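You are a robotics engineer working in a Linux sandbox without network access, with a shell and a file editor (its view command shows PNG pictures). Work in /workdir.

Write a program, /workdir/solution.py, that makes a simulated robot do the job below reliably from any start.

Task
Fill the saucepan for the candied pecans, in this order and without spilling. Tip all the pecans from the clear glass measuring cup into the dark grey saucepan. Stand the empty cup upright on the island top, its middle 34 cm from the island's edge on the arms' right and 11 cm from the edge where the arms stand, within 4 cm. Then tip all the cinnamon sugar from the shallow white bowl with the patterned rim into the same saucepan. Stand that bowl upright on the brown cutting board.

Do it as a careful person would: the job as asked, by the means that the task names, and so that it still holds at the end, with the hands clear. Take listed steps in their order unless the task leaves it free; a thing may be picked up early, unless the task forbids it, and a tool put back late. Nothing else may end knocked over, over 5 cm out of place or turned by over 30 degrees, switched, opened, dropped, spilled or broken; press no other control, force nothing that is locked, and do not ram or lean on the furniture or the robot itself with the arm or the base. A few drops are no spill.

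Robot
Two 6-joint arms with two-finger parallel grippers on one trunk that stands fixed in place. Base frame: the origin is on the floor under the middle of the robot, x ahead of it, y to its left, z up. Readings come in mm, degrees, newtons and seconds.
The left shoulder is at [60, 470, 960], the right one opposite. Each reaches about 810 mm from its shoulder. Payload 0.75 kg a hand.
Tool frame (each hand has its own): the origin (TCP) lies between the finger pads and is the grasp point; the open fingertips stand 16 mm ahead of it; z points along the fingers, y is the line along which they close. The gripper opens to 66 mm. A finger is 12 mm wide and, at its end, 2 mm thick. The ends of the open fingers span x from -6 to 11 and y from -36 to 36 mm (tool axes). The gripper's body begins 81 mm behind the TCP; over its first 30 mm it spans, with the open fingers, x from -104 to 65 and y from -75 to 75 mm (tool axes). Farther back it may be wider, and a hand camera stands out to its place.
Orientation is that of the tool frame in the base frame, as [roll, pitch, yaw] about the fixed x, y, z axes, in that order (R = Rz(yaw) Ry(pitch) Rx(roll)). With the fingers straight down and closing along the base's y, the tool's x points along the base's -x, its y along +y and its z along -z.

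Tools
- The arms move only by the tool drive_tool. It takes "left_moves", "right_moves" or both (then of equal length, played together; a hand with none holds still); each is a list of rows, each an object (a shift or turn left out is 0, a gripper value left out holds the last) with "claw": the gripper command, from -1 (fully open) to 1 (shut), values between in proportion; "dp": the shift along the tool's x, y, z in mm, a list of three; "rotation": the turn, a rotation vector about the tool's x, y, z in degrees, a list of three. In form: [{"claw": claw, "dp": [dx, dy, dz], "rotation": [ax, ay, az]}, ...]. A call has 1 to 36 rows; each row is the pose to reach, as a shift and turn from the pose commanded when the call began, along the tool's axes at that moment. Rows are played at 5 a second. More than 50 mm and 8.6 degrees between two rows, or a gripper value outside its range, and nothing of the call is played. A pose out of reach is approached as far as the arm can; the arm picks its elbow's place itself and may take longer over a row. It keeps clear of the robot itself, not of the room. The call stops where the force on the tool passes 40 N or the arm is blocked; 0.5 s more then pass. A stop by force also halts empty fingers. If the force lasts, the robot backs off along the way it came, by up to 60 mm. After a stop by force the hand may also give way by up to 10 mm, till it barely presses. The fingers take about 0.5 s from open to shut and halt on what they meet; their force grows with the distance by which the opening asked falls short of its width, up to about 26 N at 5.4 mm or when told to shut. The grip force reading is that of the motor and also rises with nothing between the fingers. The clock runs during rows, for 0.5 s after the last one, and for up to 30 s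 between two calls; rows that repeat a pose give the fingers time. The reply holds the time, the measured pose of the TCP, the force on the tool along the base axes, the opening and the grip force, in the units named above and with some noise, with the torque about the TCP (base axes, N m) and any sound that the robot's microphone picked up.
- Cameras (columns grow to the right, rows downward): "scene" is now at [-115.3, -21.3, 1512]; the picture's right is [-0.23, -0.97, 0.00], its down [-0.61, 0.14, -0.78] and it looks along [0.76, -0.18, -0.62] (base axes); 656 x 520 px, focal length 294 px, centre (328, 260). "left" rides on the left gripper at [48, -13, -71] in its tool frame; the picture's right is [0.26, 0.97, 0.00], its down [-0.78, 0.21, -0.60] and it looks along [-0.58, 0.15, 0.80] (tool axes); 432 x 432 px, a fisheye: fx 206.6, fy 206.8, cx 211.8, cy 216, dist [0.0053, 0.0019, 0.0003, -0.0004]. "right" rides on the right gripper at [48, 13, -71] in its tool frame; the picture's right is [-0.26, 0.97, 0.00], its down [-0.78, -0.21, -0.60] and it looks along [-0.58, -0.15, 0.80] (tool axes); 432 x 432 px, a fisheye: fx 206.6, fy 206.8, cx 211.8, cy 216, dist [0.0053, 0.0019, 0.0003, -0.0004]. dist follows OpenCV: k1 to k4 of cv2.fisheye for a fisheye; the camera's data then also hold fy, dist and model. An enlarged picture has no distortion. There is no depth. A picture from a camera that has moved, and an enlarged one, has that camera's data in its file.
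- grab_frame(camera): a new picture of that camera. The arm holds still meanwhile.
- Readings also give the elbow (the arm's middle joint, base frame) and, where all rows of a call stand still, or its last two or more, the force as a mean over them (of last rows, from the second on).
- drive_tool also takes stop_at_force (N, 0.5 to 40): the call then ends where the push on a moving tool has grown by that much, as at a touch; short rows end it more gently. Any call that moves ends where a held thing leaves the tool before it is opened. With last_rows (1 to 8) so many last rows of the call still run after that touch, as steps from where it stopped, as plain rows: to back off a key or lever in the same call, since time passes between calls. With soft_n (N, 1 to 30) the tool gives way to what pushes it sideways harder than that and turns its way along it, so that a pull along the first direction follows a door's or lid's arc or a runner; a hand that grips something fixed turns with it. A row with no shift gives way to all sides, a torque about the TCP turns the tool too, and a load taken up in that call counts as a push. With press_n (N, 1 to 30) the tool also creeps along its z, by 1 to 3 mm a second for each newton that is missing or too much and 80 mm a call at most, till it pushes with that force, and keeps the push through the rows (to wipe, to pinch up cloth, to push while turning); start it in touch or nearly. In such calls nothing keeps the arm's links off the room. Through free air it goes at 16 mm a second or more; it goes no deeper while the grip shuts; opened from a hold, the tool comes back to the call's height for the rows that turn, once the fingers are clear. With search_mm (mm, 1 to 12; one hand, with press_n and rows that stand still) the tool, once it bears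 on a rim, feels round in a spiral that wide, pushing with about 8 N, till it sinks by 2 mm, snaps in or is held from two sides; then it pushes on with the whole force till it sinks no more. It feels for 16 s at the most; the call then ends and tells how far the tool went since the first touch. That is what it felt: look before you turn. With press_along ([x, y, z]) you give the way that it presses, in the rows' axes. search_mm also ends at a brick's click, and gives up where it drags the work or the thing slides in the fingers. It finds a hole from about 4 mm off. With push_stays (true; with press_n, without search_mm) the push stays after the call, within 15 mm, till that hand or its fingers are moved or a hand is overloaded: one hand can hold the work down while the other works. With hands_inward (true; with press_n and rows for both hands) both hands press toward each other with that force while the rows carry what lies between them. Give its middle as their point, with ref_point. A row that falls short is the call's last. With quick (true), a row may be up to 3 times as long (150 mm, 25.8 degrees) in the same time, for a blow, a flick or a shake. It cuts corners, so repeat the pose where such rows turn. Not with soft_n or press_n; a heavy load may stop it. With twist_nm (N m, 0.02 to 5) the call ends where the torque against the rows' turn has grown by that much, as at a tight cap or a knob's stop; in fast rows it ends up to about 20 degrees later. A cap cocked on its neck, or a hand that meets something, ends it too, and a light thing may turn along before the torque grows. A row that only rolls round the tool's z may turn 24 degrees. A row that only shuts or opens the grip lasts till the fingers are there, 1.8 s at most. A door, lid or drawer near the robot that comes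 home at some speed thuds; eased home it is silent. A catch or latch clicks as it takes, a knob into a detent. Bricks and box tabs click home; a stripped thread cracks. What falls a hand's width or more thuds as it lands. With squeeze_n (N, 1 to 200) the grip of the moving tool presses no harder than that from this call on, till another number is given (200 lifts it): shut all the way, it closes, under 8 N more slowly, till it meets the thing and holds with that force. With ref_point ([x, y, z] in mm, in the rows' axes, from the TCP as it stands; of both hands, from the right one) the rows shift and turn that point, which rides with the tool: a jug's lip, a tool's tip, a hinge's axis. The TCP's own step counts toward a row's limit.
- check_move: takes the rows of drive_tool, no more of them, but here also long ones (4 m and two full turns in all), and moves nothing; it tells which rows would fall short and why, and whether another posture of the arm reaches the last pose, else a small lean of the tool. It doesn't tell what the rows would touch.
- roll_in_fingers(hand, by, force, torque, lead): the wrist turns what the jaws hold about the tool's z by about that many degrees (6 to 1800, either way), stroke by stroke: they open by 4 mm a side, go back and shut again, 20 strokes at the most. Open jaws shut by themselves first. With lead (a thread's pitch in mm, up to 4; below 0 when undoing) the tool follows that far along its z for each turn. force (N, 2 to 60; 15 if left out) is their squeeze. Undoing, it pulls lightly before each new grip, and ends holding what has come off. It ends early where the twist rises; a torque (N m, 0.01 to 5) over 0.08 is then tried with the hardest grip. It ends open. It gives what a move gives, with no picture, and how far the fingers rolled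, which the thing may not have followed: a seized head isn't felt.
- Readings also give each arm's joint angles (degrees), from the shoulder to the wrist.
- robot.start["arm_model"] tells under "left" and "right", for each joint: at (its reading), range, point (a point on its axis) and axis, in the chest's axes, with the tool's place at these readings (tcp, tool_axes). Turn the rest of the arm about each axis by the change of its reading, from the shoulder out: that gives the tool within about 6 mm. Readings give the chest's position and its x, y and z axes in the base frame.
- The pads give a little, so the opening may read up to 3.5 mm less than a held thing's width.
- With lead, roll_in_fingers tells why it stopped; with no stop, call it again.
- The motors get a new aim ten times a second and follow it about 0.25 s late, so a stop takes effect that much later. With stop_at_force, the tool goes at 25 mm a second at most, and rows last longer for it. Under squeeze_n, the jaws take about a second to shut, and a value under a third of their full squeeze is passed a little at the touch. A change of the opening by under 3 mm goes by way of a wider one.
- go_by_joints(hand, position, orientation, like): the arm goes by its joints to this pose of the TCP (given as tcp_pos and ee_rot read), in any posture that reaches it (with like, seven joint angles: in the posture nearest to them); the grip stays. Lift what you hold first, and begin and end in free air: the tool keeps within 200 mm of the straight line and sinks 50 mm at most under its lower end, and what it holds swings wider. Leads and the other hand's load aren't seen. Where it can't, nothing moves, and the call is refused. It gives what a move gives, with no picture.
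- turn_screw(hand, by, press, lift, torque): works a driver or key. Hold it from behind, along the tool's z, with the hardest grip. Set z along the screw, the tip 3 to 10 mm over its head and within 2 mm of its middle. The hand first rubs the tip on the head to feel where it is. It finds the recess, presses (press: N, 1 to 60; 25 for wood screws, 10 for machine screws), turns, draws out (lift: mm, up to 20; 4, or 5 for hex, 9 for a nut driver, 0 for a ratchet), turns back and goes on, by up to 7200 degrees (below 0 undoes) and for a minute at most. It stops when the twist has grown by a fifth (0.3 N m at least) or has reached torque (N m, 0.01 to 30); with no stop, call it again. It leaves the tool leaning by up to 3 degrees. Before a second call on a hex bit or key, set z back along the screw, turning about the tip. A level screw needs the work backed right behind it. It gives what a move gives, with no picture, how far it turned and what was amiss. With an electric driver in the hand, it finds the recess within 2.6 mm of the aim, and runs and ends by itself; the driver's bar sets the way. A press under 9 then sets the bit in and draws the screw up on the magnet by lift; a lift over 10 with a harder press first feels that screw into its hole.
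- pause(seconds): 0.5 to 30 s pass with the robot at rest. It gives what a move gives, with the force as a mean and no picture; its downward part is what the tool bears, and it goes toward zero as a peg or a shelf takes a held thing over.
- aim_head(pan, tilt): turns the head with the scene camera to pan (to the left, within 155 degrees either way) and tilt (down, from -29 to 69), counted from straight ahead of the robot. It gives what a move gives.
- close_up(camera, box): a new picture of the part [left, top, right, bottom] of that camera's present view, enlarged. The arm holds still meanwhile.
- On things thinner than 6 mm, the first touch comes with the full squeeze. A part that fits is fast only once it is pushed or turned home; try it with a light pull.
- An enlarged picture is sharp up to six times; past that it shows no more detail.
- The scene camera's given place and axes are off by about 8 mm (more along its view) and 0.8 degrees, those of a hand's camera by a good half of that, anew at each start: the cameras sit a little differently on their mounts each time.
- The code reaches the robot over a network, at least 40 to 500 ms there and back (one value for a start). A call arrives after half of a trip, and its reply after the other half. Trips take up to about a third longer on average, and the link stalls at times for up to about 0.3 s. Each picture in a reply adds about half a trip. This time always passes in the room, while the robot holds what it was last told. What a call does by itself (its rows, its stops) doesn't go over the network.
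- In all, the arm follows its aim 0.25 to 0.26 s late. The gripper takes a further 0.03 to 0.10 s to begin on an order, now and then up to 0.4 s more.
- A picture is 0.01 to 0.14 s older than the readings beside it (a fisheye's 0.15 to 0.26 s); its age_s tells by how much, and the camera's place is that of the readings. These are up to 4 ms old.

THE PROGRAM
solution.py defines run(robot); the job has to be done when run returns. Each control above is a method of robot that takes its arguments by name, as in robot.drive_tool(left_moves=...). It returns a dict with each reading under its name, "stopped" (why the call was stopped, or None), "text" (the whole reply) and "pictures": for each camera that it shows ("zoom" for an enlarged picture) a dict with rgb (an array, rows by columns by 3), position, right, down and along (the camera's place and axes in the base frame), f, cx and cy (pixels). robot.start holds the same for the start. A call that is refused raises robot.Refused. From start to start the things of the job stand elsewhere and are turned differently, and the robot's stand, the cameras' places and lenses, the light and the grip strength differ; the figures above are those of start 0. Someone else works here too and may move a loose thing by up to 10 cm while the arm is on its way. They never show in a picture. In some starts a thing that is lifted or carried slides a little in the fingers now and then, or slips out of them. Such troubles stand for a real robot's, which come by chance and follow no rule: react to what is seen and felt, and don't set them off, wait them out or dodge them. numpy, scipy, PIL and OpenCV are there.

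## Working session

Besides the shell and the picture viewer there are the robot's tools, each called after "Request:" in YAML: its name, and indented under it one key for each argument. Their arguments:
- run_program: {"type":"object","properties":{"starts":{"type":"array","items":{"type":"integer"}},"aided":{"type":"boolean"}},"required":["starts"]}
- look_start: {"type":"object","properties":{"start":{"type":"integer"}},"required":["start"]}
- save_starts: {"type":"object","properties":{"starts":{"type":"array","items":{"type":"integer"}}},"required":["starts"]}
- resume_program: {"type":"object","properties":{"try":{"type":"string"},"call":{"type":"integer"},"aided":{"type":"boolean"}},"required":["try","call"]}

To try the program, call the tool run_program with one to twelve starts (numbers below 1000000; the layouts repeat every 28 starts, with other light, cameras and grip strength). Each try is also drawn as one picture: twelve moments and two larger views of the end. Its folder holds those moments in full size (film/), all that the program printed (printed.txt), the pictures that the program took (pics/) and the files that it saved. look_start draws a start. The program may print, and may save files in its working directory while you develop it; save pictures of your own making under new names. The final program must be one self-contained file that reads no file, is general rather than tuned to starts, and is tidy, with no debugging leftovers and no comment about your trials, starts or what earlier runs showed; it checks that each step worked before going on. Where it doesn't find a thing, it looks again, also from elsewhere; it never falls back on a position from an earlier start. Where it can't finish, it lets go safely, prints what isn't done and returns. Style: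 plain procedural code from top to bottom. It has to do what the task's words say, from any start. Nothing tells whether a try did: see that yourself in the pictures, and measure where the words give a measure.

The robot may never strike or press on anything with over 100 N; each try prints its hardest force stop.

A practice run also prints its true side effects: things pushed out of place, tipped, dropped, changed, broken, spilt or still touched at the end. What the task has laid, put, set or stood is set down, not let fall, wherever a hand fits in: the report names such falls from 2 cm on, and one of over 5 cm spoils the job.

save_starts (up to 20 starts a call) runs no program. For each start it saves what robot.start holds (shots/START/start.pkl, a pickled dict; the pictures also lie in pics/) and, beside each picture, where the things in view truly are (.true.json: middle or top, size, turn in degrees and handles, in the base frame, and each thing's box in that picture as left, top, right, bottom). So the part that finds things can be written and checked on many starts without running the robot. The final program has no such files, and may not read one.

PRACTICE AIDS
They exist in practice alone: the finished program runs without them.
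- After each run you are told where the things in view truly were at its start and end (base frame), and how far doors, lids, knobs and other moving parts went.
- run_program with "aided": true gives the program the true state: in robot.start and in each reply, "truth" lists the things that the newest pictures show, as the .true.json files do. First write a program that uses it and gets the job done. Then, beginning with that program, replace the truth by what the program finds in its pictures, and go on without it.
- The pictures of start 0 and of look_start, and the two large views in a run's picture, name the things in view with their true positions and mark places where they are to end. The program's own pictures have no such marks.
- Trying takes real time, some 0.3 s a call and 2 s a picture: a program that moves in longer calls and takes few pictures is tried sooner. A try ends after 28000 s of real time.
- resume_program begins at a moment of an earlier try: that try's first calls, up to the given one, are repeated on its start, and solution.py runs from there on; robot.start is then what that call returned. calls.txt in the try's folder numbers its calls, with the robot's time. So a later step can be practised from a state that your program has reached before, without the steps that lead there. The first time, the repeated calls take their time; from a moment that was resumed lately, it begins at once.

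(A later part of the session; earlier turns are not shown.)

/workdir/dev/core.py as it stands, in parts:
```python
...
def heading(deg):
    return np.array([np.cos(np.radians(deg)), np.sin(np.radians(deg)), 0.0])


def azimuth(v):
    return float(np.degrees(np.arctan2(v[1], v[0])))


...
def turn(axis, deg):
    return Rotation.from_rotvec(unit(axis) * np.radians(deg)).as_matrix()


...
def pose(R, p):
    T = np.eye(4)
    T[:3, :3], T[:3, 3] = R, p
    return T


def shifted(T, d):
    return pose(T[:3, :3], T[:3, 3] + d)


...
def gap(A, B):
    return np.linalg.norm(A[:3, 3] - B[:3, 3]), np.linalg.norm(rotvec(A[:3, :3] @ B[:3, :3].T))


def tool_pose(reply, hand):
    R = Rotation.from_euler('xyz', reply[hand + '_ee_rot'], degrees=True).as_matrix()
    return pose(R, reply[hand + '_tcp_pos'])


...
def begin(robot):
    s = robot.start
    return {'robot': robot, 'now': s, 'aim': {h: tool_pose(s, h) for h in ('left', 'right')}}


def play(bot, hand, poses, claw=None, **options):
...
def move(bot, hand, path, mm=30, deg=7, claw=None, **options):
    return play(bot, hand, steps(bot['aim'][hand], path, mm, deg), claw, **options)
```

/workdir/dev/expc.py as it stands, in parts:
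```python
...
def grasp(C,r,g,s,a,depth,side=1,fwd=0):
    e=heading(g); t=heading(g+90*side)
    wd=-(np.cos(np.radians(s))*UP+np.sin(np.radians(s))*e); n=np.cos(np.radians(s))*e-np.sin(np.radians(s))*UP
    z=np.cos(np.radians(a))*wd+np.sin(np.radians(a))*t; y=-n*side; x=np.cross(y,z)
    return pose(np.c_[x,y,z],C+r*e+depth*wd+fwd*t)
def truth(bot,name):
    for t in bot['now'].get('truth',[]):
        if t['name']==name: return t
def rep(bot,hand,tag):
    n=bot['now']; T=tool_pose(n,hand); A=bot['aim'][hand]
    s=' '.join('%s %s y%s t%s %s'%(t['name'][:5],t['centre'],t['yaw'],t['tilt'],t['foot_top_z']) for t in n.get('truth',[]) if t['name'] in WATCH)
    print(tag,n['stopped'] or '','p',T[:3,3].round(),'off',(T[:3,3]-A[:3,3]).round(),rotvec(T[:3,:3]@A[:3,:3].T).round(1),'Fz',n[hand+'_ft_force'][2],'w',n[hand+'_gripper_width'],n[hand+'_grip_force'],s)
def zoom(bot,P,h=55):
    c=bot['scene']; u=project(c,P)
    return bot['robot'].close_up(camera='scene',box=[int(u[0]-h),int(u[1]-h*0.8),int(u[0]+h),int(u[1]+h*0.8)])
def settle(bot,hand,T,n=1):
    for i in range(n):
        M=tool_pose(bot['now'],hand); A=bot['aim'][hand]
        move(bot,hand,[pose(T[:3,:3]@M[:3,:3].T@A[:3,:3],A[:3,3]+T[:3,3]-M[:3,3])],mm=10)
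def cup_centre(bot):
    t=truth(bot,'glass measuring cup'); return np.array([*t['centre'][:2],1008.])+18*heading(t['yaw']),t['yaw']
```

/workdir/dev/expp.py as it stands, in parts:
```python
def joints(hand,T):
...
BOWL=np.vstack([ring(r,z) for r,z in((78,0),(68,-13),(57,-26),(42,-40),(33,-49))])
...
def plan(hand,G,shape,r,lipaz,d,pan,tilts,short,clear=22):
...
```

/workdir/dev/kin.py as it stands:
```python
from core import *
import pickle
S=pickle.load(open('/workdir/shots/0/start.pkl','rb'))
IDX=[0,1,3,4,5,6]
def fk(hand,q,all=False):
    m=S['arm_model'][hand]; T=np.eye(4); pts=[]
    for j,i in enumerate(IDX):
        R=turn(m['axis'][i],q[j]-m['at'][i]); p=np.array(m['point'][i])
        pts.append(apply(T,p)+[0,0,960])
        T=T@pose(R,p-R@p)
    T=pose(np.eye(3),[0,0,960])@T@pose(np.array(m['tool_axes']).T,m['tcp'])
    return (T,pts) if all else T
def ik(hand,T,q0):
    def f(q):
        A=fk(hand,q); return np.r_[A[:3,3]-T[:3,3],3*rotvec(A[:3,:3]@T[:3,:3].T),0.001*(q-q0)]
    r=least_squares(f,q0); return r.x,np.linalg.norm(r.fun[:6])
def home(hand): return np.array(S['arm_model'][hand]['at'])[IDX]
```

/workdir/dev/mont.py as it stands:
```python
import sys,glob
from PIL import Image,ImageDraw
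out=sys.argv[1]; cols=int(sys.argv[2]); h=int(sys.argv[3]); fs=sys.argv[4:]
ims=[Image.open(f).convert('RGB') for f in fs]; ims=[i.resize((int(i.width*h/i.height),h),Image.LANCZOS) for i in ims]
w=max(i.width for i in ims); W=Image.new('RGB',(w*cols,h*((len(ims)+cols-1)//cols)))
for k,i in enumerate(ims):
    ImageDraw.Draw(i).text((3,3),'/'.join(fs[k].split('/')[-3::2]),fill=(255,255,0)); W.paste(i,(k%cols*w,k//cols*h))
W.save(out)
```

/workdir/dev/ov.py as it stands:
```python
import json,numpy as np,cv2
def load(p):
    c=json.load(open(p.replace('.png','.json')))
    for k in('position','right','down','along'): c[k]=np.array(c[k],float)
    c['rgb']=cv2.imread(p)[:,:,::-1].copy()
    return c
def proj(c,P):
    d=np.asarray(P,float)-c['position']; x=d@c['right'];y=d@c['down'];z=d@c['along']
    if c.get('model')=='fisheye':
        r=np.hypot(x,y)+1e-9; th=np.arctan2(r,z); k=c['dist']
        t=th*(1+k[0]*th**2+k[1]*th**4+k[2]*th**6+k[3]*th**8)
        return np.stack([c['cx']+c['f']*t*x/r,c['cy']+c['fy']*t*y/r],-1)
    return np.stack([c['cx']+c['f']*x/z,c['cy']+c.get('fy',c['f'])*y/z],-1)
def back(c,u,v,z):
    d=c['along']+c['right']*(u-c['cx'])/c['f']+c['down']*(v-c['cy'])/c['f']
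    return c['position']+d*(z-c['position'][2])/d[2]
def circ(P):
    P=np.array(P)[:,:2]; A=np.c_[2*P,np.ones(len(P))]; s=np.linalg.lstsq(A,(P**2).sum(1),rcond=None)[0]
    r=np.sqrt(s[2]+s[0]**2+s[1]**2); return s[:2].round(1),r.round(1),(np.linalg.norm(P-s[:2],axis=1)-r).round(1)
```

Request:
run_program:
  starts: [1,3,5]
  aided: true

```text
start 1: the program ran to its end; ended at 15 s after 12 calls; force stops 0; side effects: none; picture: runs/010_start1/film.png
truly, at the start (base frame, mm): glass measuring cup middle [484.0, -179.0, 961.0], turned -75.0 degrees; saucepan middle [548.0, 47.0, 988.0], turned 0.0 degrees; island top middle [940.0, 427.0, 898.0], turned 90.0 degrees; patterned bowl middle [505.0, 238.0, 946.0], turned 83.0 degrees
truly, at the end (base frame, mm): glass measuring cup middle [443.0, -170.0, 961.0], turned -59.0 degrees; saucepan middle [548.0, 47.0, 988.0], turned 0.0 degrees; island top middle [940.0, 427.0, 898.0], turned 90.0 degrees; patterned bowl middle [505.0, 238.0, 946.0], turned 83.0 degrees; sugar spoon middle [656.0, -235.0, 962.0], turned -88.0 degrees; small green bowl middle [656.0, -263.0, 949.0], turned 90.0 degrees; bottle cap middle [767.0, -262.0, 1044.0], turned 98.0 degrees; vanilla bottle middle [767.0, -262.0, 982.0], turned 98.0 degrees; cutting board middle [572.0, 106.0, 918.0], turned 89.0 degrees; island top drawer middle [504.0, -120.0, 752.0], slid to 0.0 (shut 0.0, open 390.0)
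truly, parts that move: island top drawer slides from 0 (shut) to 390 (open) mm: 0 at the start, 0 to 0 on the way, 0 at the end
above  p [ 436. -185. 1091.] off [-4. -3. -3.] [-0.9  0.2 -0.4] Fz -4.2 w 43.0 0.0 glass [484.0, -179.0, 961.0] y-75.0 t0 [915.0, 1008.0]
at  p [ 438. -182.  995.] off [-2.  1.  5.] [-0.3 -0.8  0.4] Fz 7.2 w 43.0 0.2 glass [484.0, -179.0, 961.0] y-75.0 t0 [915.0, 1008.0]
shut  p [ 440. -182.  994.] off [-1.  1.  4.] [-0.  -0.6 -0. ] Fz 3.4 w 8.4 22.0 glass [480.0, -174.0, 962.0] y-69.0 t2 [913.0, 1012.0]
lift  p [ 439. -186. 1002.] off [ -2.  -3. -19.] [-1.5  2.   0. ] Fz -11.8 w 8.0 21.6 glass [476.0, -177.0, 965.0] y-69.0 t4 [912.0, 1018.0]
lift  p [ 440. -184. 1029.] off [ -0.  -2. -21.] [-1.4  2.2  0. ] Fz -6.0 w 5.2 22.0 glass [477.0, -176.0, 966.0] y-59.0 t11 [908.0, 1024.0]
lift  p [ 443. -184. 1052.] off [  3.  -1. -28.] [-2.1  3.  -0.2] Fz -14.6 w 6.5 22.4 glass [466.0, -173.0, 981.0] y-61.0 t23 [907.0, 1055.0]
lift  p [ 444. -182. 1080.] off [  4.   1. -30.] [-2.1  3.  -0.1] Fz -13.9 w 6.3 21.7 glass [467.0, -171.0, 1008.0] y-60.0 t23 [933.0, 1084.0]
lift  p [ 446. -180. 1123.] off [  5.   3. -17.] [-1.2  1.4  0.2] Fz -7.8 w 0.0 15.3 glass [442.0, -166.0, 962.0] y-59.0 t5 [908.0, 1017.0]
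lift stopped in row 2 (right hand): the held thing left the tool; the commanded pose is now the measured one p [ 446. -180. 1126.] off [0. 0. 0.] [0. 0. 0.] Fz 7.2 w 0.0 15.3 glass [443.0, -170.0, 961.0] y-59.0 t0 [915.0, 1008.0]

start 3: the program ran to its end; ended at 17 s after 13 calls; force stops 0; side effects: measuring cup is still touched; picture: runs/010_start3/film.png
truly, at the start (base frame, mm): glass measuring cup middle [484.0, -179.0, 961.0], turned -75.0 degrees; saucepan middle [548.0, 47.0, 988.0], turned 0.0 degrees; island top middle [940.0, 427.0, 898.0], turned 90.0 degrees; patterned bowl middle [608.0, 266.0, 946.0], turned 85.0 degrees
truly, at the end (base frame, mm): glass measuring cup middle [477.0, -175.0, 1154.0], turned -77.0 degrees; saucepan middle [548.0, 47.0, 988.0], turned 0.0 degrees; island top middle [940.0, 427.0, 898.0], turned 90.0 degrees; patterned bowl middle [608.0, 266.0, 946.0], turned 85.0 degrees; sugar spoon middle [656.0, -235.0, 962.0], turned -88.0 degrees; small green bowl middle [656.0, -263.0, 949.0], turned 90.0 degrees; bottle cap middle [767.0, -262.0, 1044.0], turned 98.0 degrees; vanilla bottle middle [767.0, -262.0, 982.0], turned 98.0 degrees; cutting board middle [572.0, 106.0, 918.0], turned 89.0 degrees; island top drawer middle [504.0, -120.0, 752.0], slid to 0.0 (shut 0.0, open 390.0)
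truly, parts that move: island top drawer slides from 0 (shut) to 390 (open) mm: 0 at the start, 0 to 0 on the way, 0 at the end
above  p [ 438. -187. 1092.] off [-1. -4. -2.] [-0.7  0.1 -0.3] Fz -4.8 w 43.0 0.1 glass [484.0, -179.0, 961.0] y-75.0 t0 [915.0, 1008.0]
at  p [ 440. -183.  994.] off [ 2. -2.  4.] [-0.5 -0.5  0.1] Fz 6.1 w 43.0 0.0 glass [484.0, -179.0, 961.0] y-75.0 t0 [915.0, 1008.0]
shut  p [ 440. -183.  993.] off [ 3. -2.  3.] [-0.3 -1.   0.2] Fz 8.3 w 7.8 25.5 glass [484.0, -180.0, 962.0] y-77.0 t1 [914.0, 1009.0]
lift  p [ 438. -184. 1001.] off [  1.  -2. -19.] [-1.4  1.8 -0.1] Fz -12.7 w 7.1 25.9 glass [479.0, -179.0, 965.0] y-77.0 t5 [911.0, 1020.0]
lift  p [ 439. -183. 1022.] off [  1.  -2. -28.] [-1.9  3.2 -0.2] Fz -14.5 w 7.1 26.4 glass [478.0, -178.0, 985.0] y-77.0 t7 [929.0, 1042.0]
lift  p [ 441. -182. 1051.] off [  3.  -1. -29.] [-1.8  3.2 -0.3] Fz -13.9 w 7.1 26.3 glass [480.0, -177.0, 1015.0] y-77.0 t7 [958.0, 1071.0]
lift  p [ 442. -181. 1082.] off [  4.   0. -28.] [-1.9  3.2 -0.2] Fz -13.4 w 7.1 25.7 glass [481.0, -176.0, 1046.0] y-77.0 t7 [989.0, 1102.0]
lift  p [ 443. -180. 1112.] off [  5.   2. -27.] [-1.8  3.  -0.4] Fz -13.2 w 7.1 25.9 glass [482.0, -174.0, 1076.0] y-77.0 t7 [1020.0, 1133.0]
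lift  p [ 442. -180. 1146.] off [  4.   1. -23.] [-1.5  2.6 -0.3] Fz -12.9 w 7.1 25.5 glass [481.0, -174.0, 1111.0] y-77.0 t7 [1054.0, 1167.0]
lift  p [ 438. -181. 1188.] off [  1.  -0. -11.] [-0.9  1.3 -0.2] Fz -17.2 w 7.1 25.9 glass [478.0, -175.0, 1154.0] y-77.0 t6 [1099.0, 1209.0]

start 5: the program ran to its end; ended at 15 s after 13 calls; force stops 0; side effects: measuring cup is still touched; picture: runs/010_start5/film.png
truly, at the start (base frame, mm): glass measuring cup middle [484.0, -179.0, 961.0], turned -75.0 degrees; saucepan middle [548.0, 47.0, 988.0], turned 0.0 degrees; island top middle [940.0, 427.0, 898.0], turned 90.0 degrees; patterned bowl middle [543.0, 259.0, 946.0], turned 4.0 degrees
truly, at the end (base frame, mm): glass measuring cup middle [482.0, -175.0, 1156.0], turned -72.0 degrees; saucepan middle [548.0, 47.0, 988.0], turned 0.0 degrees; island top middle [940.0, 427.0, 898.0], turned 90.0 degrees; patterned bowl middle [543.0, 259.0, 946.0], turned 4.0 degrees; sugar spoon middle [656.0, -235.0, 962.0], turned -88.0 degrees; small green bowl middle [656.0, -263.0, 949.0], turned 90.0 degrees; bottle cap middle [767.0, -262.0, 1044.0], turned 98.0 degrees; vanilla bottle middle [767.0, -262.0, 982.0], turned 98.0 degrees; cutting board middle [572.0, 106.0, 918.0], turned 89.0 degrees; island top drawer middle [504.0, -120.0, 752.0], slid to 0.0 (shut 0.0, open 390.0)
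truly, parts that move: island top drawer slides from 0 (shut) to 390 (open) mm: 0 at the start, 0 to 0 on the way, 0 at the end
above  p [ 437. -185. 1091.] off [-2. -3. -3.] [-0.7  0.4 -0.1] Fz -5.9 w 43.0 0.0 glass [484.0, -179.0, 961.0] y-75.0 t0 [915.0, 1008.0]
at  p [ 439. -182.  995.] off [-1.  0.  5.] [-0.1 -0.7  0.3] Fz 6.6 w 43.0 0.0 glass [484.0, -179.0, 961.0] y-75.0 t0 [915.0, 1008.0]
shut  p [ 440. -183.  994.] off [-0. -1.  4.] [-0.1 -0.6 -0. ] Fz 2.1 w 7.7 33.0 glass [484.0, -177.0, 962.0] y-73.0 t1 [915.0, 1008.0]
lift  p [ 438. -184. 1000.] off [ -3.  -2. -21.] [-1.6  2.4 -0.2] Fz -12.5 w 7.4 32.9 glass [479.0, -178.0, 965.0] y-72.0 t3 [914.0, 1015.0]
lift  p [ 440. -183. 1024.] off [ -0.  -1. -26.] [-2.   3.2 -0.3] Fz -15.7 w 7.4 32.8 glass [481.0, -177.0, 988.0] y-72.0 t4 [936.0, 1040.0]
lift  p [ 442. -182. 1052.] off [  2.  -0. -28.] [-2.   3.3 -0.2] Fz -14.5 w 7.4 33.0 glass [482.0, -176.0, 1016.0] y-72.0 t4 [964.0, 1067.0]
lift  p [ 445. -181. 1082.] off [  4.   1. -28.] [-2.   3.3 -0.3] Fz -14.8 w 7.4 33.0 glass [485.0, -175.0, 1046.0] y-72.0 t4 [994.0, 1098.0]
lift  p [ 446. -181. 1114.] off [  5.   2. -27.] [-2.   3.1 -0.2] Fz -14.7 w 7.4 33.5 glass [485.0, -174.0, 1078.0] y-72.0 t4 [1026.0, 1129.0]
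lift  p [ 445. -181. 1149.] off [  4.   1. -22.] [-1.7  2.6 -0.3] Fz -15.9 w 7.4 33.1 glass [485.0, -174.0, 1113.0] y-72.0 t4 [1062.0, 1164.0]
lift  p [ 441. -183. 1191.] off [ 1. -0. -9.] [-1.1  1.3 -0.4] Fz -18.3 w 7.4 32.7 glass [482.0, -175.0, 1156.0] y-72.0 t2 [1106.0, 1206.0]
```

```bash
cd /workdir; for d in $(ls -d runs/* | tail -3); do echo $d; cat $d/printed.txt| cut -c1-220; done
```

```text
runs/010_start1
above  p [ 436. -185. 1091.] off [-4. -3. -3.] [-0.9  0.2 -0.4] Fz -4.2 w 43.0 0.0 glass [484.0, -179.0, 961.0] y-75.0 t0 [915.0, 1008.0]
at  p [ 438. -182.  995.] off [-2.  1.  5.] [-0.3 -0.8  0.4] Fz 7.2 w 43.0 0.2 glass [484.0, -179.0, 961.0] y-75.0 t0 [915.0, 1008.0]
shut  p [ 440. -182.  994.] off [-1.  1.  4.] [-0.  -0.6 -0. ] Fz 3.4 w 8.4 22.0 glass [480.0, -174.0, 962.0] y-69.0 t2 [913.0, 1012.0]
lift  p [ 439. -186. 1002.] off [ -2.  -3. -19.] [-1.5  2.   0. ] Fz -11.8 w 8.0 21.6 glass [476.0, -177.0, 965.0] y-69.0 t4 [912.0, 1018.0]
lift  p [ 440. -184. 1029.] off [ -0.  -2. -21.] [-1.4  2.2  0. ] Fz -6.0 w 5.2 22.0 glass [477.0, -176.0, 966.0] y-59.0 t11 [908.0, 1024.0]
lift  p [ 443. -184. 1052.] off [  3.  -1. -28.] [-2.1  3.  -0.2] Fz -14.6 w 6.5 22.4 glass [466.0, -173.0, 981.0] y-61.0 t23 [907.0, 1055.0]
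lift  p [ 444. -182. 1080.] off [  4.   1. -30.] [-2.1  3.  -0.1] Fz -13.9 w 6.3 21.7 glass [467.0, -171.0, 1008.0] y-60.0 t23 [933.0, 1084.0]
lift  p [ 446. -180. 1123.] off [  5.   3. -17.] [-1.2  1.4  0.2] Fz -7.8 w 0.0 15.3 glass [442.0, -166.0, 962.0] y-59.0 t5 [908.0, 1017.0]
lift stopped in row 2 (right hand): the held thing left the tool; the commanded pose is now the measured one p [ 446. -180. 1126.] off [0. 0. 0.] [0. 0. 0.] Fz 7.2 w 0.0 15.3 glass [443.0, -170.0, 961.0] y-59.0 t0 [915.0
runs/010_start3
above  p [ 438. -187. 1092.] off [-1. -4. -2.] [-0.7  0.1 -0.3] Fz -4.8 w 43.0 0.1 glass [484.0, -179.0, 961.0] y-75.0 t0 [915.0, 1008.0]
at  p [ 440. -183.  994.] off [ 2. -2.  4.] [-0.5 -0.5  0.1] Fz 6.1 w 43.0 0.0 glass [484.0, -179.0, 961.0] y-75.0 t0 [915.0, 1008.0]
shut  p [ 440. -183.  993.] off [ 3. -2.  3.] [-0.3 -1.   0.2] Fz 8.3 w 7.8 25.5 glass [484.0, -180.0, 962.0] y-77.0 t1 [914.0, 1009.0]
lift  p [ 438. -184. 1001.] off [  1.  -2. -19.] [-1.4  1.8 -0.1] Fz -12.7 w 7.1 25.9 glass [479.0, -179.0, 965.0] y-77.0 t5 [911.0, 1020.0]
lift  p [ 439. -183. 1022.] off [  1.  -2. -28.] [-1.9  3.2 -0.2] Fz -14.5 w 7.1 26.4 glass [478.0, -178.0, 985.0] y-77.0 t7 [929.0, 1042.0]
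lift  p [ 441. -182. 1051.] off [  3.  -1. -29.] [-1.8  3.2 -0.3] Fz -13.9 w 7.1 26.3 glass [480.0, -177.0, 1015.0] y-77.0 t7 [958.0, 1071.0]
lift  p [ 442. -181. 1082.] off [  4.   0. -28.] [-1.9  3.2 -0.2] Fz -13.4 w 7.1 25.7 glass [481.0, -176.0, 1046.0] y-77.0 t7 [989.0, 1102.0]
lift  p [ 443. -180. 1112.] off [  5.   2. -27.] [-1.8  3.  -0.4] Fz -13.2 w 7.1 25.9 glass [482.0, -174.0, 1076.0] y-77.0 t7 [1020.0, 1133.0]
lift  p [ 442. -180. 1146.] off [  4.   1. -23.] [-1.5  2.6 -0.3] Fz -12.9 w 7.1 25.5 glass [481.0, -174.0, 1111.0] y-77.0 t7 [1054.0, 1167.0]
lift  p [ 438. -181. 1188.] off [  1.  -0. -11.] [-0.9  1.3 -0.2] Fz -17.2 w 7.1 25.9 glass [478.0, -175.0, 1154.0] y-77.0 t6 [1099.0, 1209.0]
runs/010_start5
above  p [ 437. -185. 1091.] off [-2. -3. -3.] [-0.7  0.4 -0.1] Fz -5.9 w 43.0 0.0 glass [484.0, -179.0, 961.0] y-75.0 t0 [915.0, 1008.0]
at  p [ 439. -182.  995.] off [-1.  0.  5.] [-0.1 -0.7  0.3] Fz 6.6 w 43.0 0.0 glass [484.0, -179.0, 961.0] y-75.0 t0 [915.0, 1008.0]
shut  p [ 440. -183.  994.] off [-0. -1.  4.] [-0.1 -0.6 -0. ] Fz 2.1 w 7.7 33.0 glass [484.0, -177.0, 962.0] y-73.0 t1 [915.0, 1008.0]
lift  p [ 438. -184. 1000.] off [ -3.  -2. -21.] [-1.6  2.4 -0.2] Fz -12.5 w 7.4 32.9 glass [479.0, -178.0, 965.0] y-72.0 t3 [914.0, 1015.0]
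lift  p [ 440. -183. 1024.] off [ -0.  -1. -26.] [-2.   3.2 -0.3] Fz -15.7 w 7.4 32.8 glass [481.0, -177.0, 988.0] y-72.0 t4 [936.0, 1040.0]
lift  p [ 442. -182. 1052.] off [  2.  -0. -28.] [-2.   3.3 -0.2] Fz -14.5 w 7.4 33.0 glass [482.0, -176.0, 1016.0] y-72.0 t4 [964.0, 1067.0]
lift  p [ 445. -181. 1082.] off [  4.   1. -28.] [-2.   3.3 -0.3] Fz -14.8 w 7.4 33.0 glass [485.0, -175.0, 1046.0] y-72.0 t4 [994.0, 1098.0]
lift  p [ 446. -181. 1114.] off [  5.   2. -27.] [-2.   3.1 -0.2] Fz -14.7 w 7.4 33.5 glass [485.0, -174.0, 1078.0] y-72.0 t4 [1026.0, 1129.0]
lift  p [ 445. -181. 1149.] off [  4.   1. -22.] [-1.7  2.6 -0.3] Fz -15.9 w 7.4 33.1 glass [485.0, -174.0, 1113.0] y-72.0 t4 [1062.0, 1164.0]
lift  p [ 441. -183. 1191.] off [ 1. -0. -9.] [-1.1  1.3 -0.4] Fz -18.3 w 7.4 32.7 glass [482.0, -175.0, 1156.0] y-72.0 t2 [1106.0, 1206.0]
```

```bash
cd /workdir; cat > dev/exp7.py <<'EOF'
def run(robot):
    bot=begin(robot); bot['scene']=robot.start['pictures']['scene']
    h='right'
    for a,depth in CASES:
        print('== a',a,'depth',depth)
        C,yaw=cup_centre(bot)
        G=grasp(C,53,yaw-115,8,a,depth,-1,0.5*depth*np.tan(np.radians(a))-4*np.sin(np.radians(a)))
        move(bot,h,[shifted(G,[0,0,100])],claw=0.0)
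        move(bot,h,[shifted(G,[0,0,15])],mm=15); settle(bot,h,G,2); rep(bot,h,'at')
        play(bot,h,[bot['aim'][h]]*3,claw=1); rep(bot,h,'shut')
        A0=bot['aim'][h]
        robot.grab_frame(camera=h)
        for z in (30,60,90,120):
            st=move(bot,h,[shifted(A0,[0,0,z])],mm=15); rep(bot,h,'lift')
            if st: return
        A1=bot['aim'][h]; c=C+[0,0,80]
        for psi in (0,60):
            R=turn(heading(yaw+65-psi+90),60)
            move(bot,h,[pose(R,c-R@c)@A1],mm=20,deg=5); rep(bot,h,'psi %d'%psi)
            move(bot,h,[A1],mm=20,deg=5); rep(bot,h,'back')
        move(bot,h,[shifted(A0,[0,0,-5])],mm=10)
        play(bot,h,[bot['aim'][h]]*3,claw=0.0)
        move(bot,h,[shifted(A0,[0,0,100])],mm=15)
CASES=[(10,24),(25,24),(35,22),(45,20)]
EOF
cat dev/core.py dev/expc.py dev/expp.py dev/exp7.py > solution.py
```

```text
(no output)
```

Request:
run_program:
  starts: [1]
  aided: true

```text
start 1: the program ran to its end; ended at 124 s after 68 calls; force stops 0; side effects: none; picture: runs/011_start1/film.png
truly, at the start (base frame, mm): glass measuring cup middle [484.0, -179.0, 961.0], turned -75.0 degrees; saucepan middle [548.0, 47.0, 988.0], turned 0.0 degrees; island top middle [940.0, 427.0, 898.0], turned 90.0 degrees; patterned bowl middle [505.0, 238.0, 946.0], turned 83.0 degrees
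truly, at the end (base frame, mm): glass measuring cup middle [429.0, -143.0, 961.0], turned -55.0 degrees; saucepan middle [548.0, 47.0, 988.0], turned 0.0 degrees; island top middle [940.0, 427.0, 898.0], turned 90.0 degrees; patterned bowl middle [505.0, 238.0, 946.0], turned 83.0 degrees; sugar spoon middle [656.0, -235.0, 962.0], turned -88.0 degrees; small green bowl middle [656.0, -263.0, 949.0], turned 90.0 degrees; island top drawer middle [504.0, -120.0, 752.0], slid to 0.0 (shut 0.0, open 390.0); cutting board middle [572.0, 106.0, 918.0], turned 89.0 degrees; bottle cap middle [767.0, -262.0, 1044.0], turned 98.0 degrees; vanilla bottle middle [767.0, -262.0, 982.0], turned 98.0 degrees
truly, parts that move: island top drawer slides from 0 (shut) to 390 (open) mm: 0 at the start, 0 to 0 on the way, 0 at the end
.4 -0.6 -0.3] Fz -12.6 w 7.1 21.6 glass [432.0, -170.0, 966.0] y-71.0 t5 [911.0, 1021.0]
lift  p [ 396. -177. 1016.] off [ -0.  -3. -29.] [-2.   0.  -0.5] Fz -15.0 w 7.1 21.9 glass [433.0, -170.0, 989.0] y-71.0 t6 [934.0, 1044.0]
lift  p [ 395. -177. 1046.] off [ -1.  -2. -29.] [-2.   0.  -0.6] Fz -14.6 w 7.1 22.2 glass [432.0, -170.0, 1019.0] y-71.0 t6 [964.0, 1074.0]
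lift  p [ 395. -175. 1075.] off [ -1.  -1. -30.] [-2.1  0.1 -0.5] Fz -13.5 w 7.1 22.0 glass [432.0, -169.0, 1048.0] y-71.0 t6 [993.0, 1103.0]
psi 0  p [ 433. -183. 1134.] off [-3. -2. -8.] [-1.1 -2.6 -0.4] Fz -14.4 w 6.9 21.9 glass [434.0, -171.0, 1090.0] y-88.0 t62 [992.0, 1189.0]
back  p [ 396. -175. 1082.] off [  1.  -0. -23.] [-1.5  0.1 -0.4] Fz 0.8 w 6.9 22.3 glass [434.0, -168.0, 1055.0] y-71.0 t6 [999.0, 1111.0]
psi 60  p [ 400. -202. 1114.] off [-6.  1. -8.] [-1.5 -2.5  0.1] Fz 1.9 w 6.9 22.3 glass [429.0, -170.0, 1100.0] y-68.0 t64 [1009.0, 1191.0]
back  p [ 393. -176. 1085.] off [ -3.  -1. -20.] [-1.2 -0.8 -0.7] Fz -13.6 w 7.1 21.6 glass [431.0, -169.0, 1059.0] y-71.0 t6 [1003.0, 1115.0]
== a 45 depth 20
at  p [ 393. -170.  988.] off [ 5. -1.  2.] [ 0.3 -3.8 -0.2] Fz 4.9 w 33.8 0.5 glass [435.0, -164.0, 962.0] y-71.0 t0 [915.0, 1008.0]
shut  p [ 394. -171.  989.] off [ 6. -1.  2.] [ 0.3 -3.9 -0.3] Fz 5.1 w 11.5 22.3 glass [432.0, -167.0, 964.0] y-74.0 t4 [913.0, 1014.0]
lift  p [ 390. -172.  993.] off [  2.  -3. -24.] [-1.4 -0.9 -0.4] Fz -12.2 w 10.5 22.2 glass [426.0, -167.0, 963.0] y-72.0 t2 [913.0, 1013.0]
lift  p [ 388. -172. 1017.] off [  0.  -3. -29.] [-1.7  0.1 -0.5] Fz -15.5 w 8.4 22.3 glass [423.0, -161.0, 985.0] y-65.0 t7 [927.0, 1043.0]
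lift  p [ 388. -170. 1047.] off [  0.  -0. -30.] [-1.8  0.1 -0.5] Fz -14.6 w 8.4 22.1 glass [423.0, -160.0, 1014.0] y-65.0 t7 [956.0, 1073.0]
lift  p [ 389. -169. 1077.] off [  1.   0. -30.] [-1.8  0.1 -0.5] Fz -14.2 w 8.4 22.2 glass [424.0, -159.0, 1045.0] y-65.0 t7 [987.0, 1103.0]
psi 0  p [ 428. -175. 1135.] off [-3. -2. -9.] [-1.3 -2.7 -0.3] Fz -7.1 w 6.7 22.4 glass [422.0, -155.0, 1089.0] y-85.0 t63 [985.0, 1194.0]
back  p [ 388. -169. 1083.] off [  0.   0. -23.] [-1.6  0.4 -0.4] Fz -0.4 w 5.9 21.8 glass [424.0, -146.0, 1049.0] y-53.0 t15 [981.0, 1117.0]
psi 60  p [ 395. -198. 1117.] off [-6.  1. -8.] [-1.5 -2.3  0.3] Fz 1.8 w 5.7 21.9 glass [421.0, -148.0, 1108.0] y-28.0 t72 [1008.0, 1207.0]
back  p [ 386. -170. 1078.] off [ -2.  -1. -29.] [-2.   0.6 -0.5] Fz -12.4 w 5.9 22.4 glass [422.0, -149.0, 1037.0] y-55.0 t10 [977.0, 1096.0]
```

```bash
cd /workdir; for d in $(ls -d runs/* | tail -1); do echo $d; head -30 $d/printed.txt| sed 's/off.*Fz/Fz/' | cut -c1-220; done
```

```text
runs/011_start1
== a 10 depth 24
at  p [ 440. -186.  984.] Fz 7.0 w 33.0 0.0 glass [484.0, -179.0, 961.0] y-75.0 t0 [915.0, 1008.0]
shut  p [ 441. -188.  984.] Fz 7.5 w 4.0 22.0 glass [483.0, -178.0, 961.0] y-75.0 t0 [915.0, 1008.0]
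lift  p [ 438. -189.  999.] Fz -11.5 w 3.8 22.4 glass [479.0, -179.0, 974.0] y-73.0 t4 [923.0, 1025.0]
lift  p [ 440. -188. 1026.] Fz -11.9 w 3.8 22.2 glass [480.0, -178.0, 1001.0] y-74.0 t5 [949.0, 1052.0]
lift  p [ 440. -187. 1057.] Fz -13.2 w 4.2 21.6 glass [479.0, -182.0, 990.0] y-73.0 t14 [924.0, 1055.0]
lift  p [ 441. -186. 1091.] Fz -15.8 w 5.5 21.9 glass [470.0, -182.0, 1017.0] y-75.0 t24 [949.0, 1085.0]
psi 0  p [ 454. -189. 1110.] Fz -5.0 w 0.0 17.4 glass [449.0, -185.0, 961.0] y-77.0 t0 [915.0, 1008.0]
back stopped in row 1 (right hand): the held thing left the tool; the commanded pose is now the measured one p [ 453. -189. 1114.] Fz -7.6 w 0.0 17.6 glass [449.0, -185.0, 961.0] y-77.0 t0 [915.0, 1008.0]
psi 60  p [ 451. -208. 1102.] Fz 2.1 w 0.0 17.7 glass [449.0, -185.0, 961.0] y-77.0 t0 [915.0, 1008.0]
back  p [ 438. -191. 1100.] Fz -11.1 w 0.0 17.3 glass [449.0, -185.0, 961.0] y-77.0 t0 [915.0, 1008.0]
== a 25 depth 24
at  p [ 395. -186.  984.] Fz 4.7 w 33.0 0.0 glass [439.0, -180.0, 961.0] y-73.0 t0 [915.0, 1008.0]
shut  p [ 396. -187.  984.] Fz 0.2 w 5.9 21.8 glass [436.0, -176.0, 961.0] y-68.0 t0 [915.0, 1008.0]
lift  p [ 393. -187.  996.] Fz -11.5 w 5.5 21.8 glass [431.0, -178.0, 970.0] y-70.0 t6 [915.0, 1025.0]
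lift  p [ 393. -187. 1017.] Fz -13.8 w 5.5 21.7 glass [431.0, -178.0, 990.0] y-70.0 t6 [934.0, 1046.0]
lift  p [ 395. -185. 1045.] Fz -14.0 w 5.5 21.8 glass [433.0, -177.0, 1018.0] y-69.0 t7 [962.0, 1074.0]
lift  p [ 398. -185. 1075.] Fz -13.2 w 5.5 22.0 glass [436.0, -176.0, 1048.0] y-69.0 t6 [992.0, 1104.0]
psi 0  p [ 426. -190. 1128.] Fz -15.2 w 5.5 21.8 glass [430.0, -177.0, 1084.0] y-85.0 t60 [986.0, 1183.0]
back  p [ 396. -185. 1075.] Fz 1.7 w 5.2 21.9 glass [436.0, -176.0, 1051.0] y-69.0 t4 [998.0, 1104.0]
psi 60  p [ 399. -209. 1110.] Fz 1.6 w 5.5 22.0 glass [430.0, -176.0, 1096.0] y-68.0 t64 [1005.0, 1188.0]
back  p [ 392. -189. 1084.] Fz -13.4 w 4.8 21.8 glass [433.0, -179.0, 1058.0] y-71.0 t4 [1005.0, 1110.0]
== a 35 depth 22
at  p [ 397. -176.  983.] Fz 0.8 w 32.5 0.0 glass [442.0, -171.0, 961.0] y-75.0 t0 [915.0, 1008.0]
shut  p [ 398. -176.  984.] Fz 3.0 w 8.4 22.3 glass [438.0, -171.0, 963.0] y-74.0 t3 [913.0, 1013.0]
lift  p [ 395. -178.  992.] Fz -12.6 w 7.1 21.6 glass [432.0, -170.0, 966.0] y-71.0 t5 [911.0, 1021.0]
lift  p [ 396. -177. 1016.] Fz -15.0 w 7.1 21.9 glass [433.0, -170.0, 989.0] y-71.0 t6 [934.0, 1044.0]
lift  p [ 395. -177. 1046.] Fz -14.6 w 7.1 22.2 glass [432.0, -170.0, 1019.0] y-71.0 t6 [964.0, 1074.0]
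lift  p [ 395. -175. 1075.] Fz -13.5 w 7.1 22.0 glass [432.0, -169.0, 1048.0] y-71.0 t6 [993.0, 1103.0]
psi 0  p [ 433. -183. 1134.] Fz -14.4 w 6.9 21.9 glass [434.0, -171.0, 1090.0] y-88.0 t62 [992.0, 1189.0]
```

```bash
cd /workdir
cat > dev/exp8.py <<'EOF'
WATCH=['patterned bowl']
def follow(bot,h,path,**k):
    M=tool_pose(bot['now'],h); A=bot['aim'][h]
    dp=A[:3,3]-M[:3,3]; dR=A[:3,:3]@M[:3,:3].T
    move(bot,h,[pose(dR@T[:3,:3],T[:3,3]+dp) for T in path],**k)
def run(robot):
    bot=begin(robot); bot['scene']=robot.start['pictures']['scene']
    h='left'
    t=truth(bot,'saucepan'); pan=np.array([t['centre'][0]-88.5,t['centre'][1],1006.])
    for s,depth in ((40,18),(52,18)):
        print('== slope',s)
        C=np.array([*truth(bot,'patterned bowl')['centre'][:2],970.]); g=azimuth([60,470,0]-C)
        G=grasp(C,75,g,s,0,depth,-1); z=G[:3,2]
        move(bot,h,[shifted(G,[0,0,110]-10*z)],claw=0.0); rep(bot,h,'look'); robot.grab_frame(camera=h)
        move(bot,h,[shifted(G,-55*z)]); settle(bot,h,shifted(G,-55*z),2); rep(bot,h,'pre'); robot.grab_frame(camera=h)
        follow(bot,h,[G],mm=10); settle(bot,h,G,2); rep(bot,h,'at'); robot.grab_frame(camera=h)
        play(bot,h,[bot['aim'][h]]*3,claw=1); rep(bot,h,'shut')
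        A0=bot['aim'][h]
        for up in (40,80):
            move(bot,h,[shifted(A0,[0,0,up])],mm=15); rep(bot,h,'lift')
        robot.grab_frame(camera=h)
        if s==40:
            move(bot,h,[shifted(A0,[0,0,-5])],mm=10); rep(bot,h,'down')
            play(bot,h,[bot['aim'][h]]*3,claw=0.0)
            move(bot,h,[shifted(A0,-55*z)],mm=15); rep(bot,h,'off')
    move(bot,h,[shifted(A0,[0,0,150])],mm=15)
    G0=grasp(np.zeros(3),75,0,52,0,18,-1)
    al=azimuth(pan-[60,470,0])
    tilts=(0,25,40,50,60,70,80,90,100,110)
    p=plan(h,G0,BOWL,77,180-65,al-75,pan,tilts,20,45)
    for th,(T,up) in zip(tilts,p):
        follow(bot,h,[T],mm=15,deg=2.5); rep(bot,h,'tilt %d up %d err %s J %s'%(th,up,np.round(gap(T,tool_pose(bot['now'],h))),np.round(joints(h,T))))
        if th>=50: zoom(bot,pan+[0,0,40],80)
    robot.grab_frame(camera=h)
EOF
cat dev/core.py dev/expc.py dev/expp.py dev/exp8.py > solution.py
```

```text
(no output)
```

Request:
run_program:
  starts: [0]
  aided: true

```text
start 0: the program ran to its end; ended at 51 s after 50 calls; force stops 0; side effects: spice bowl tipped; spice bowl is still touched; picture: runs/012_start0/film.png
truly, at the start (base frame, mm): glass measuring cup middle [484.0, -179.0, 961.0], turned -75.0 degrees; saucepan middle [548.0, 47.0, 988.0], turned 0.0 degrees; island top middle [940.0, 427.0, 898.0], turned 90.0 degrees; patterned bowl middle [494.0, 235.0, 946.0], turned 91.0 degrees
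truly, at the end (base frame, mm): glass measuring cup middle [484.0, -179.0, 961.0], turned -75.0 degrees; saucepan middle [548.0, 47.0, 988.0], turned 0.0 degrees; island top middle [940.0, 427.0, 898.0], turned 90.0 degrees; patterned bowl middle [458.0, 40.0, 1109.0], turned -106.0 degrees; cutting board middle [572.0, 106.0, 918.0], turned 89.0 degrees; island top drawer middle [504.0, -120.0, 752.0], slid to 0.0 (shut 0.0, open 390.0); sugar spoon middle [656.0, -235.0, 962.0], turned -88.0 degrees
truly, parts that move: island top drawer slides from 0 (shut) to 390 (open) mm: 0 at the start, 0 to 0 on the way, 0 at the end
0 t0 [921.0, 970.0]
pre  p [404. 280. 992.] off [ 1. -0. -7.] [0.6 0.7 0.2] Fz -5.5 w 33.1 0.0 patte [496.0, 227.0, 946.0] y85.0 t0 [921.0, 970.0]
at  p [444. 255. 960.] off [-3.  0.  1.] [ 0.7  0.1 -0.2] Fz 2.5 w 33.1 0.0 patte [496.0, 227.0, 946.0] y85.0 t0 [921.0, 970.0]
shut  p [444. 256. 959.] off [-3.  0.  0.] [0.5 0.3 0. ] Fz 0.3 w 3.1 25.9 patte [499.0, 222.0, 965.0] y81.0 t17 [913.0, 1018.0]
lift  p [444. 258. 978.] off [ -4.   2. -20.] [ 1.5  2.4 -0. ] Fz -14.6 w 3.1 26.2 patte [498.0, 223.0, 982.0] y81.0 t14 [933.0, 1031.0]
lift  p [ 446.  256. 1018.] off [ -1.   1. -21.] [ 1.5  2.4 -0. ] Fz -14.4 w 3.1 26.3 patte [501.0, 222.0, 1022.0] y82.0 t14 [973.0, 1071.0]
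tilt 0 up 94 err [15.  2.] J [445. -39.  40. -38.]  p [ 473.  183. 1103.] off [-2.  2. -9.] [1.  0.7 0. ] Fz -9.6 w 3.1 26.2 patte [506.0, 127.0, 1109.0] y54.0 t17 [1056.0, 1161.0]
tilt 25 up 70 err [2. 0.] J [466.   1.  43. -58.]  p [ 474.  177. 1111.] off [-2.  3. -8.] [0.8 0.8 0.1] Fz -11.1 w 3.1 26.2 patte [507.0, 122.0, 1104.0] y54.0 t23 [1040.0, 1168.0]
tilt 40 up 54 err [2. 0.] J [474.  22.  47. -68.]  p [ 469.  165. 1119.] off [-1.  2. -7.] [0.9 0.7 0. ] Fz -10.9 w 3.1 25.5 patte [503.0, 111.0, 1105.0] y53.0 t36 [1029.0, 1182.0]
tilt 50 up 43 err [2. 0.] J [479.  35.  52. -73.]  p [ 462.  157. 1120.] off [-1.  2. -9.] [ 1.1  1.  -0.2] Fz -11.3 w 3.1 26.0 patte [498.0, 104.0, 1103.0] y52.0 t45 [1021.0, 1184.0]
tilt 60 up 34 err [0. 0.] J [483.  46.  57. -76.]  p [ 455.  145. 1124.] off [-2.  2. -8.] [ 0.9  0.8 -0.3] Fz -10.0 w 3.1 26.3 patte [492.0, 95.0, 1104.0] y51.0 t54 [1020.0, 1189.0]
tilt 70 up 29 err [2. 0.] J [489.  55.  62. -77.]  p [ 447.  131. 1126.] off [ -1.   1. -10.] [ 1.   0.9 -0.1] Fz -10.6 w 3.1 26.2 patte [486.0, 84.0, 1103.0] y48.0 t64 [1019.0, 1187.0]
tilt 80 up 29 err [1. 0.] J [496.  64.  68. -76.]  p [ 438.  117. 1136.] off [-1.  0. -9.] [0.9 0.9 0.2] Fz -9.5 w 3.1 26.0 patte [480.0, 73.0, 1111.0] y44.0 t73 [1029.0, 1193.0]
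tilt 90 up 29 err [1. 0.] J [501.  71.  74. -74.]  p [ 430.  102. 1138.] off [-1.  0. -9.] [1.  1.1 0.1] Fz -9.9 w 3.1 25.9 patte [473.0, 62.0, 1111.0] y23.0 t83 [1027.0, 1195.0]
tilt 100 up 29 err [1. 0.] J [505.  78.  78. -72.]  p [ 420.   87. 1139.] off [ 0.  0. -9.] [1.1 1.2 0.1] Fz -7.9 w 3.1 25.7 patte [466.0, 51.0, 1112.0] y-77.0 t93 [1026.0, 1197.0]
tilt 110 up 29 err [0. 0.] J [507.  85.  82. -69.]  p [ 410.   72. 1136.] off [ 1.  0. -9.] [1.1 1.2 0.3] Fz -6.7 w 3.1 26.2 patte [458.0, 40.0, 1109.0] y-106.0 t102 [1018.0, 1199.0]
```

```bash
cd /workdir; d=$(ls -d runs/* | tail -1); head -16 $d/printed.txt| sed 's/off.*Fz/Fz/' | cut -c1-220; python3 dev/mont.py dev/m.png 4 330 $(ls $d/pics/*.png | grep -v /000_ )
```

```text
== slope 40
look  p [ 432.  268. 1080.] Fz 9.1 w 33.1 0.2 patte [494.0, 235.0, 946.0] y91.0 t0 [921.0, 970.0]
pre  p [406. 283. 996.] Fz -4.3 w 33.1 0.1 patte [494.0, 235.0, 946.0] y91.0 t0 [921.0, 970.0]
at  p [439. 264. 958.] Fz -0.9 w 33.1 0.0 patte [494.0, 235.0, 946.0] y91.0 t0 [921.0, 970.0]
shut  p [439. 264. 956.] Fz -1.0 w 3.1 26.0 patte [492.0, 228.0, 950.0] y84.0 t6 [917.0, 982.0]
lift  p [437. 265. 978.] Fz -14.2 w 3.1 26.2 patte [490.0, 230.0, 969.0] y85.0 t4 [938.0, 1000.0]
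lift  p [ 439.  264. 1017.] Fz -12.9 w 3.1 25.8 patte [493.0, 229.0, 1008.0] y85.0 t4 [977.0, 1039.0]
down  p [441. 262. 955.] Fz 6.8 w 3.1 25.8 patte [494.0, 227.0, 949.0] y85.0 t6 [916.0, 981.0]
Fz -0.3 w 33.1 0.1 patte [496.0, 227.0, 946.0] y85.0 t0 [921.0, 970.0]
== slope 52
look  p [ 436.  263. 1059.] Fz -9.4 w 33.1 0.1 patte [496.0, 227.0, 946.0] y85.0 t0 [921.0, 970.0]
pre  p [404. 280. 992.] Fz -5.5 w 33.1 0.0 patte [496.0, 227.0, 946.0] y85.0 t0 [921.0, 970.0]
at  p [444. 255. 960.] Fz 2.5 w 33.1 0.0 patte [496.0, 227.0, 946.0] y85.0 t0 [921.0, 970.0]
shut  p [444. 256. 959.] Fz 0.3 w 3.1 25.9 patte [499.0, 222.0, 965.0] y81.0 t17 [913.0, 1018.0]
lift  p [444. 258. 978.] Fz -14.6 w 3.1 26.2 patte [498.0, 223.0, 982.0] y81.0 t14 [933.0, 1031.0]
lift  p [ 446.  256. 1018.] Fz -14.4 w 3.1 26.3 patte [501.0, 222.0, 1022.0] y82.0 t14 [973.0, 1071.0]
```

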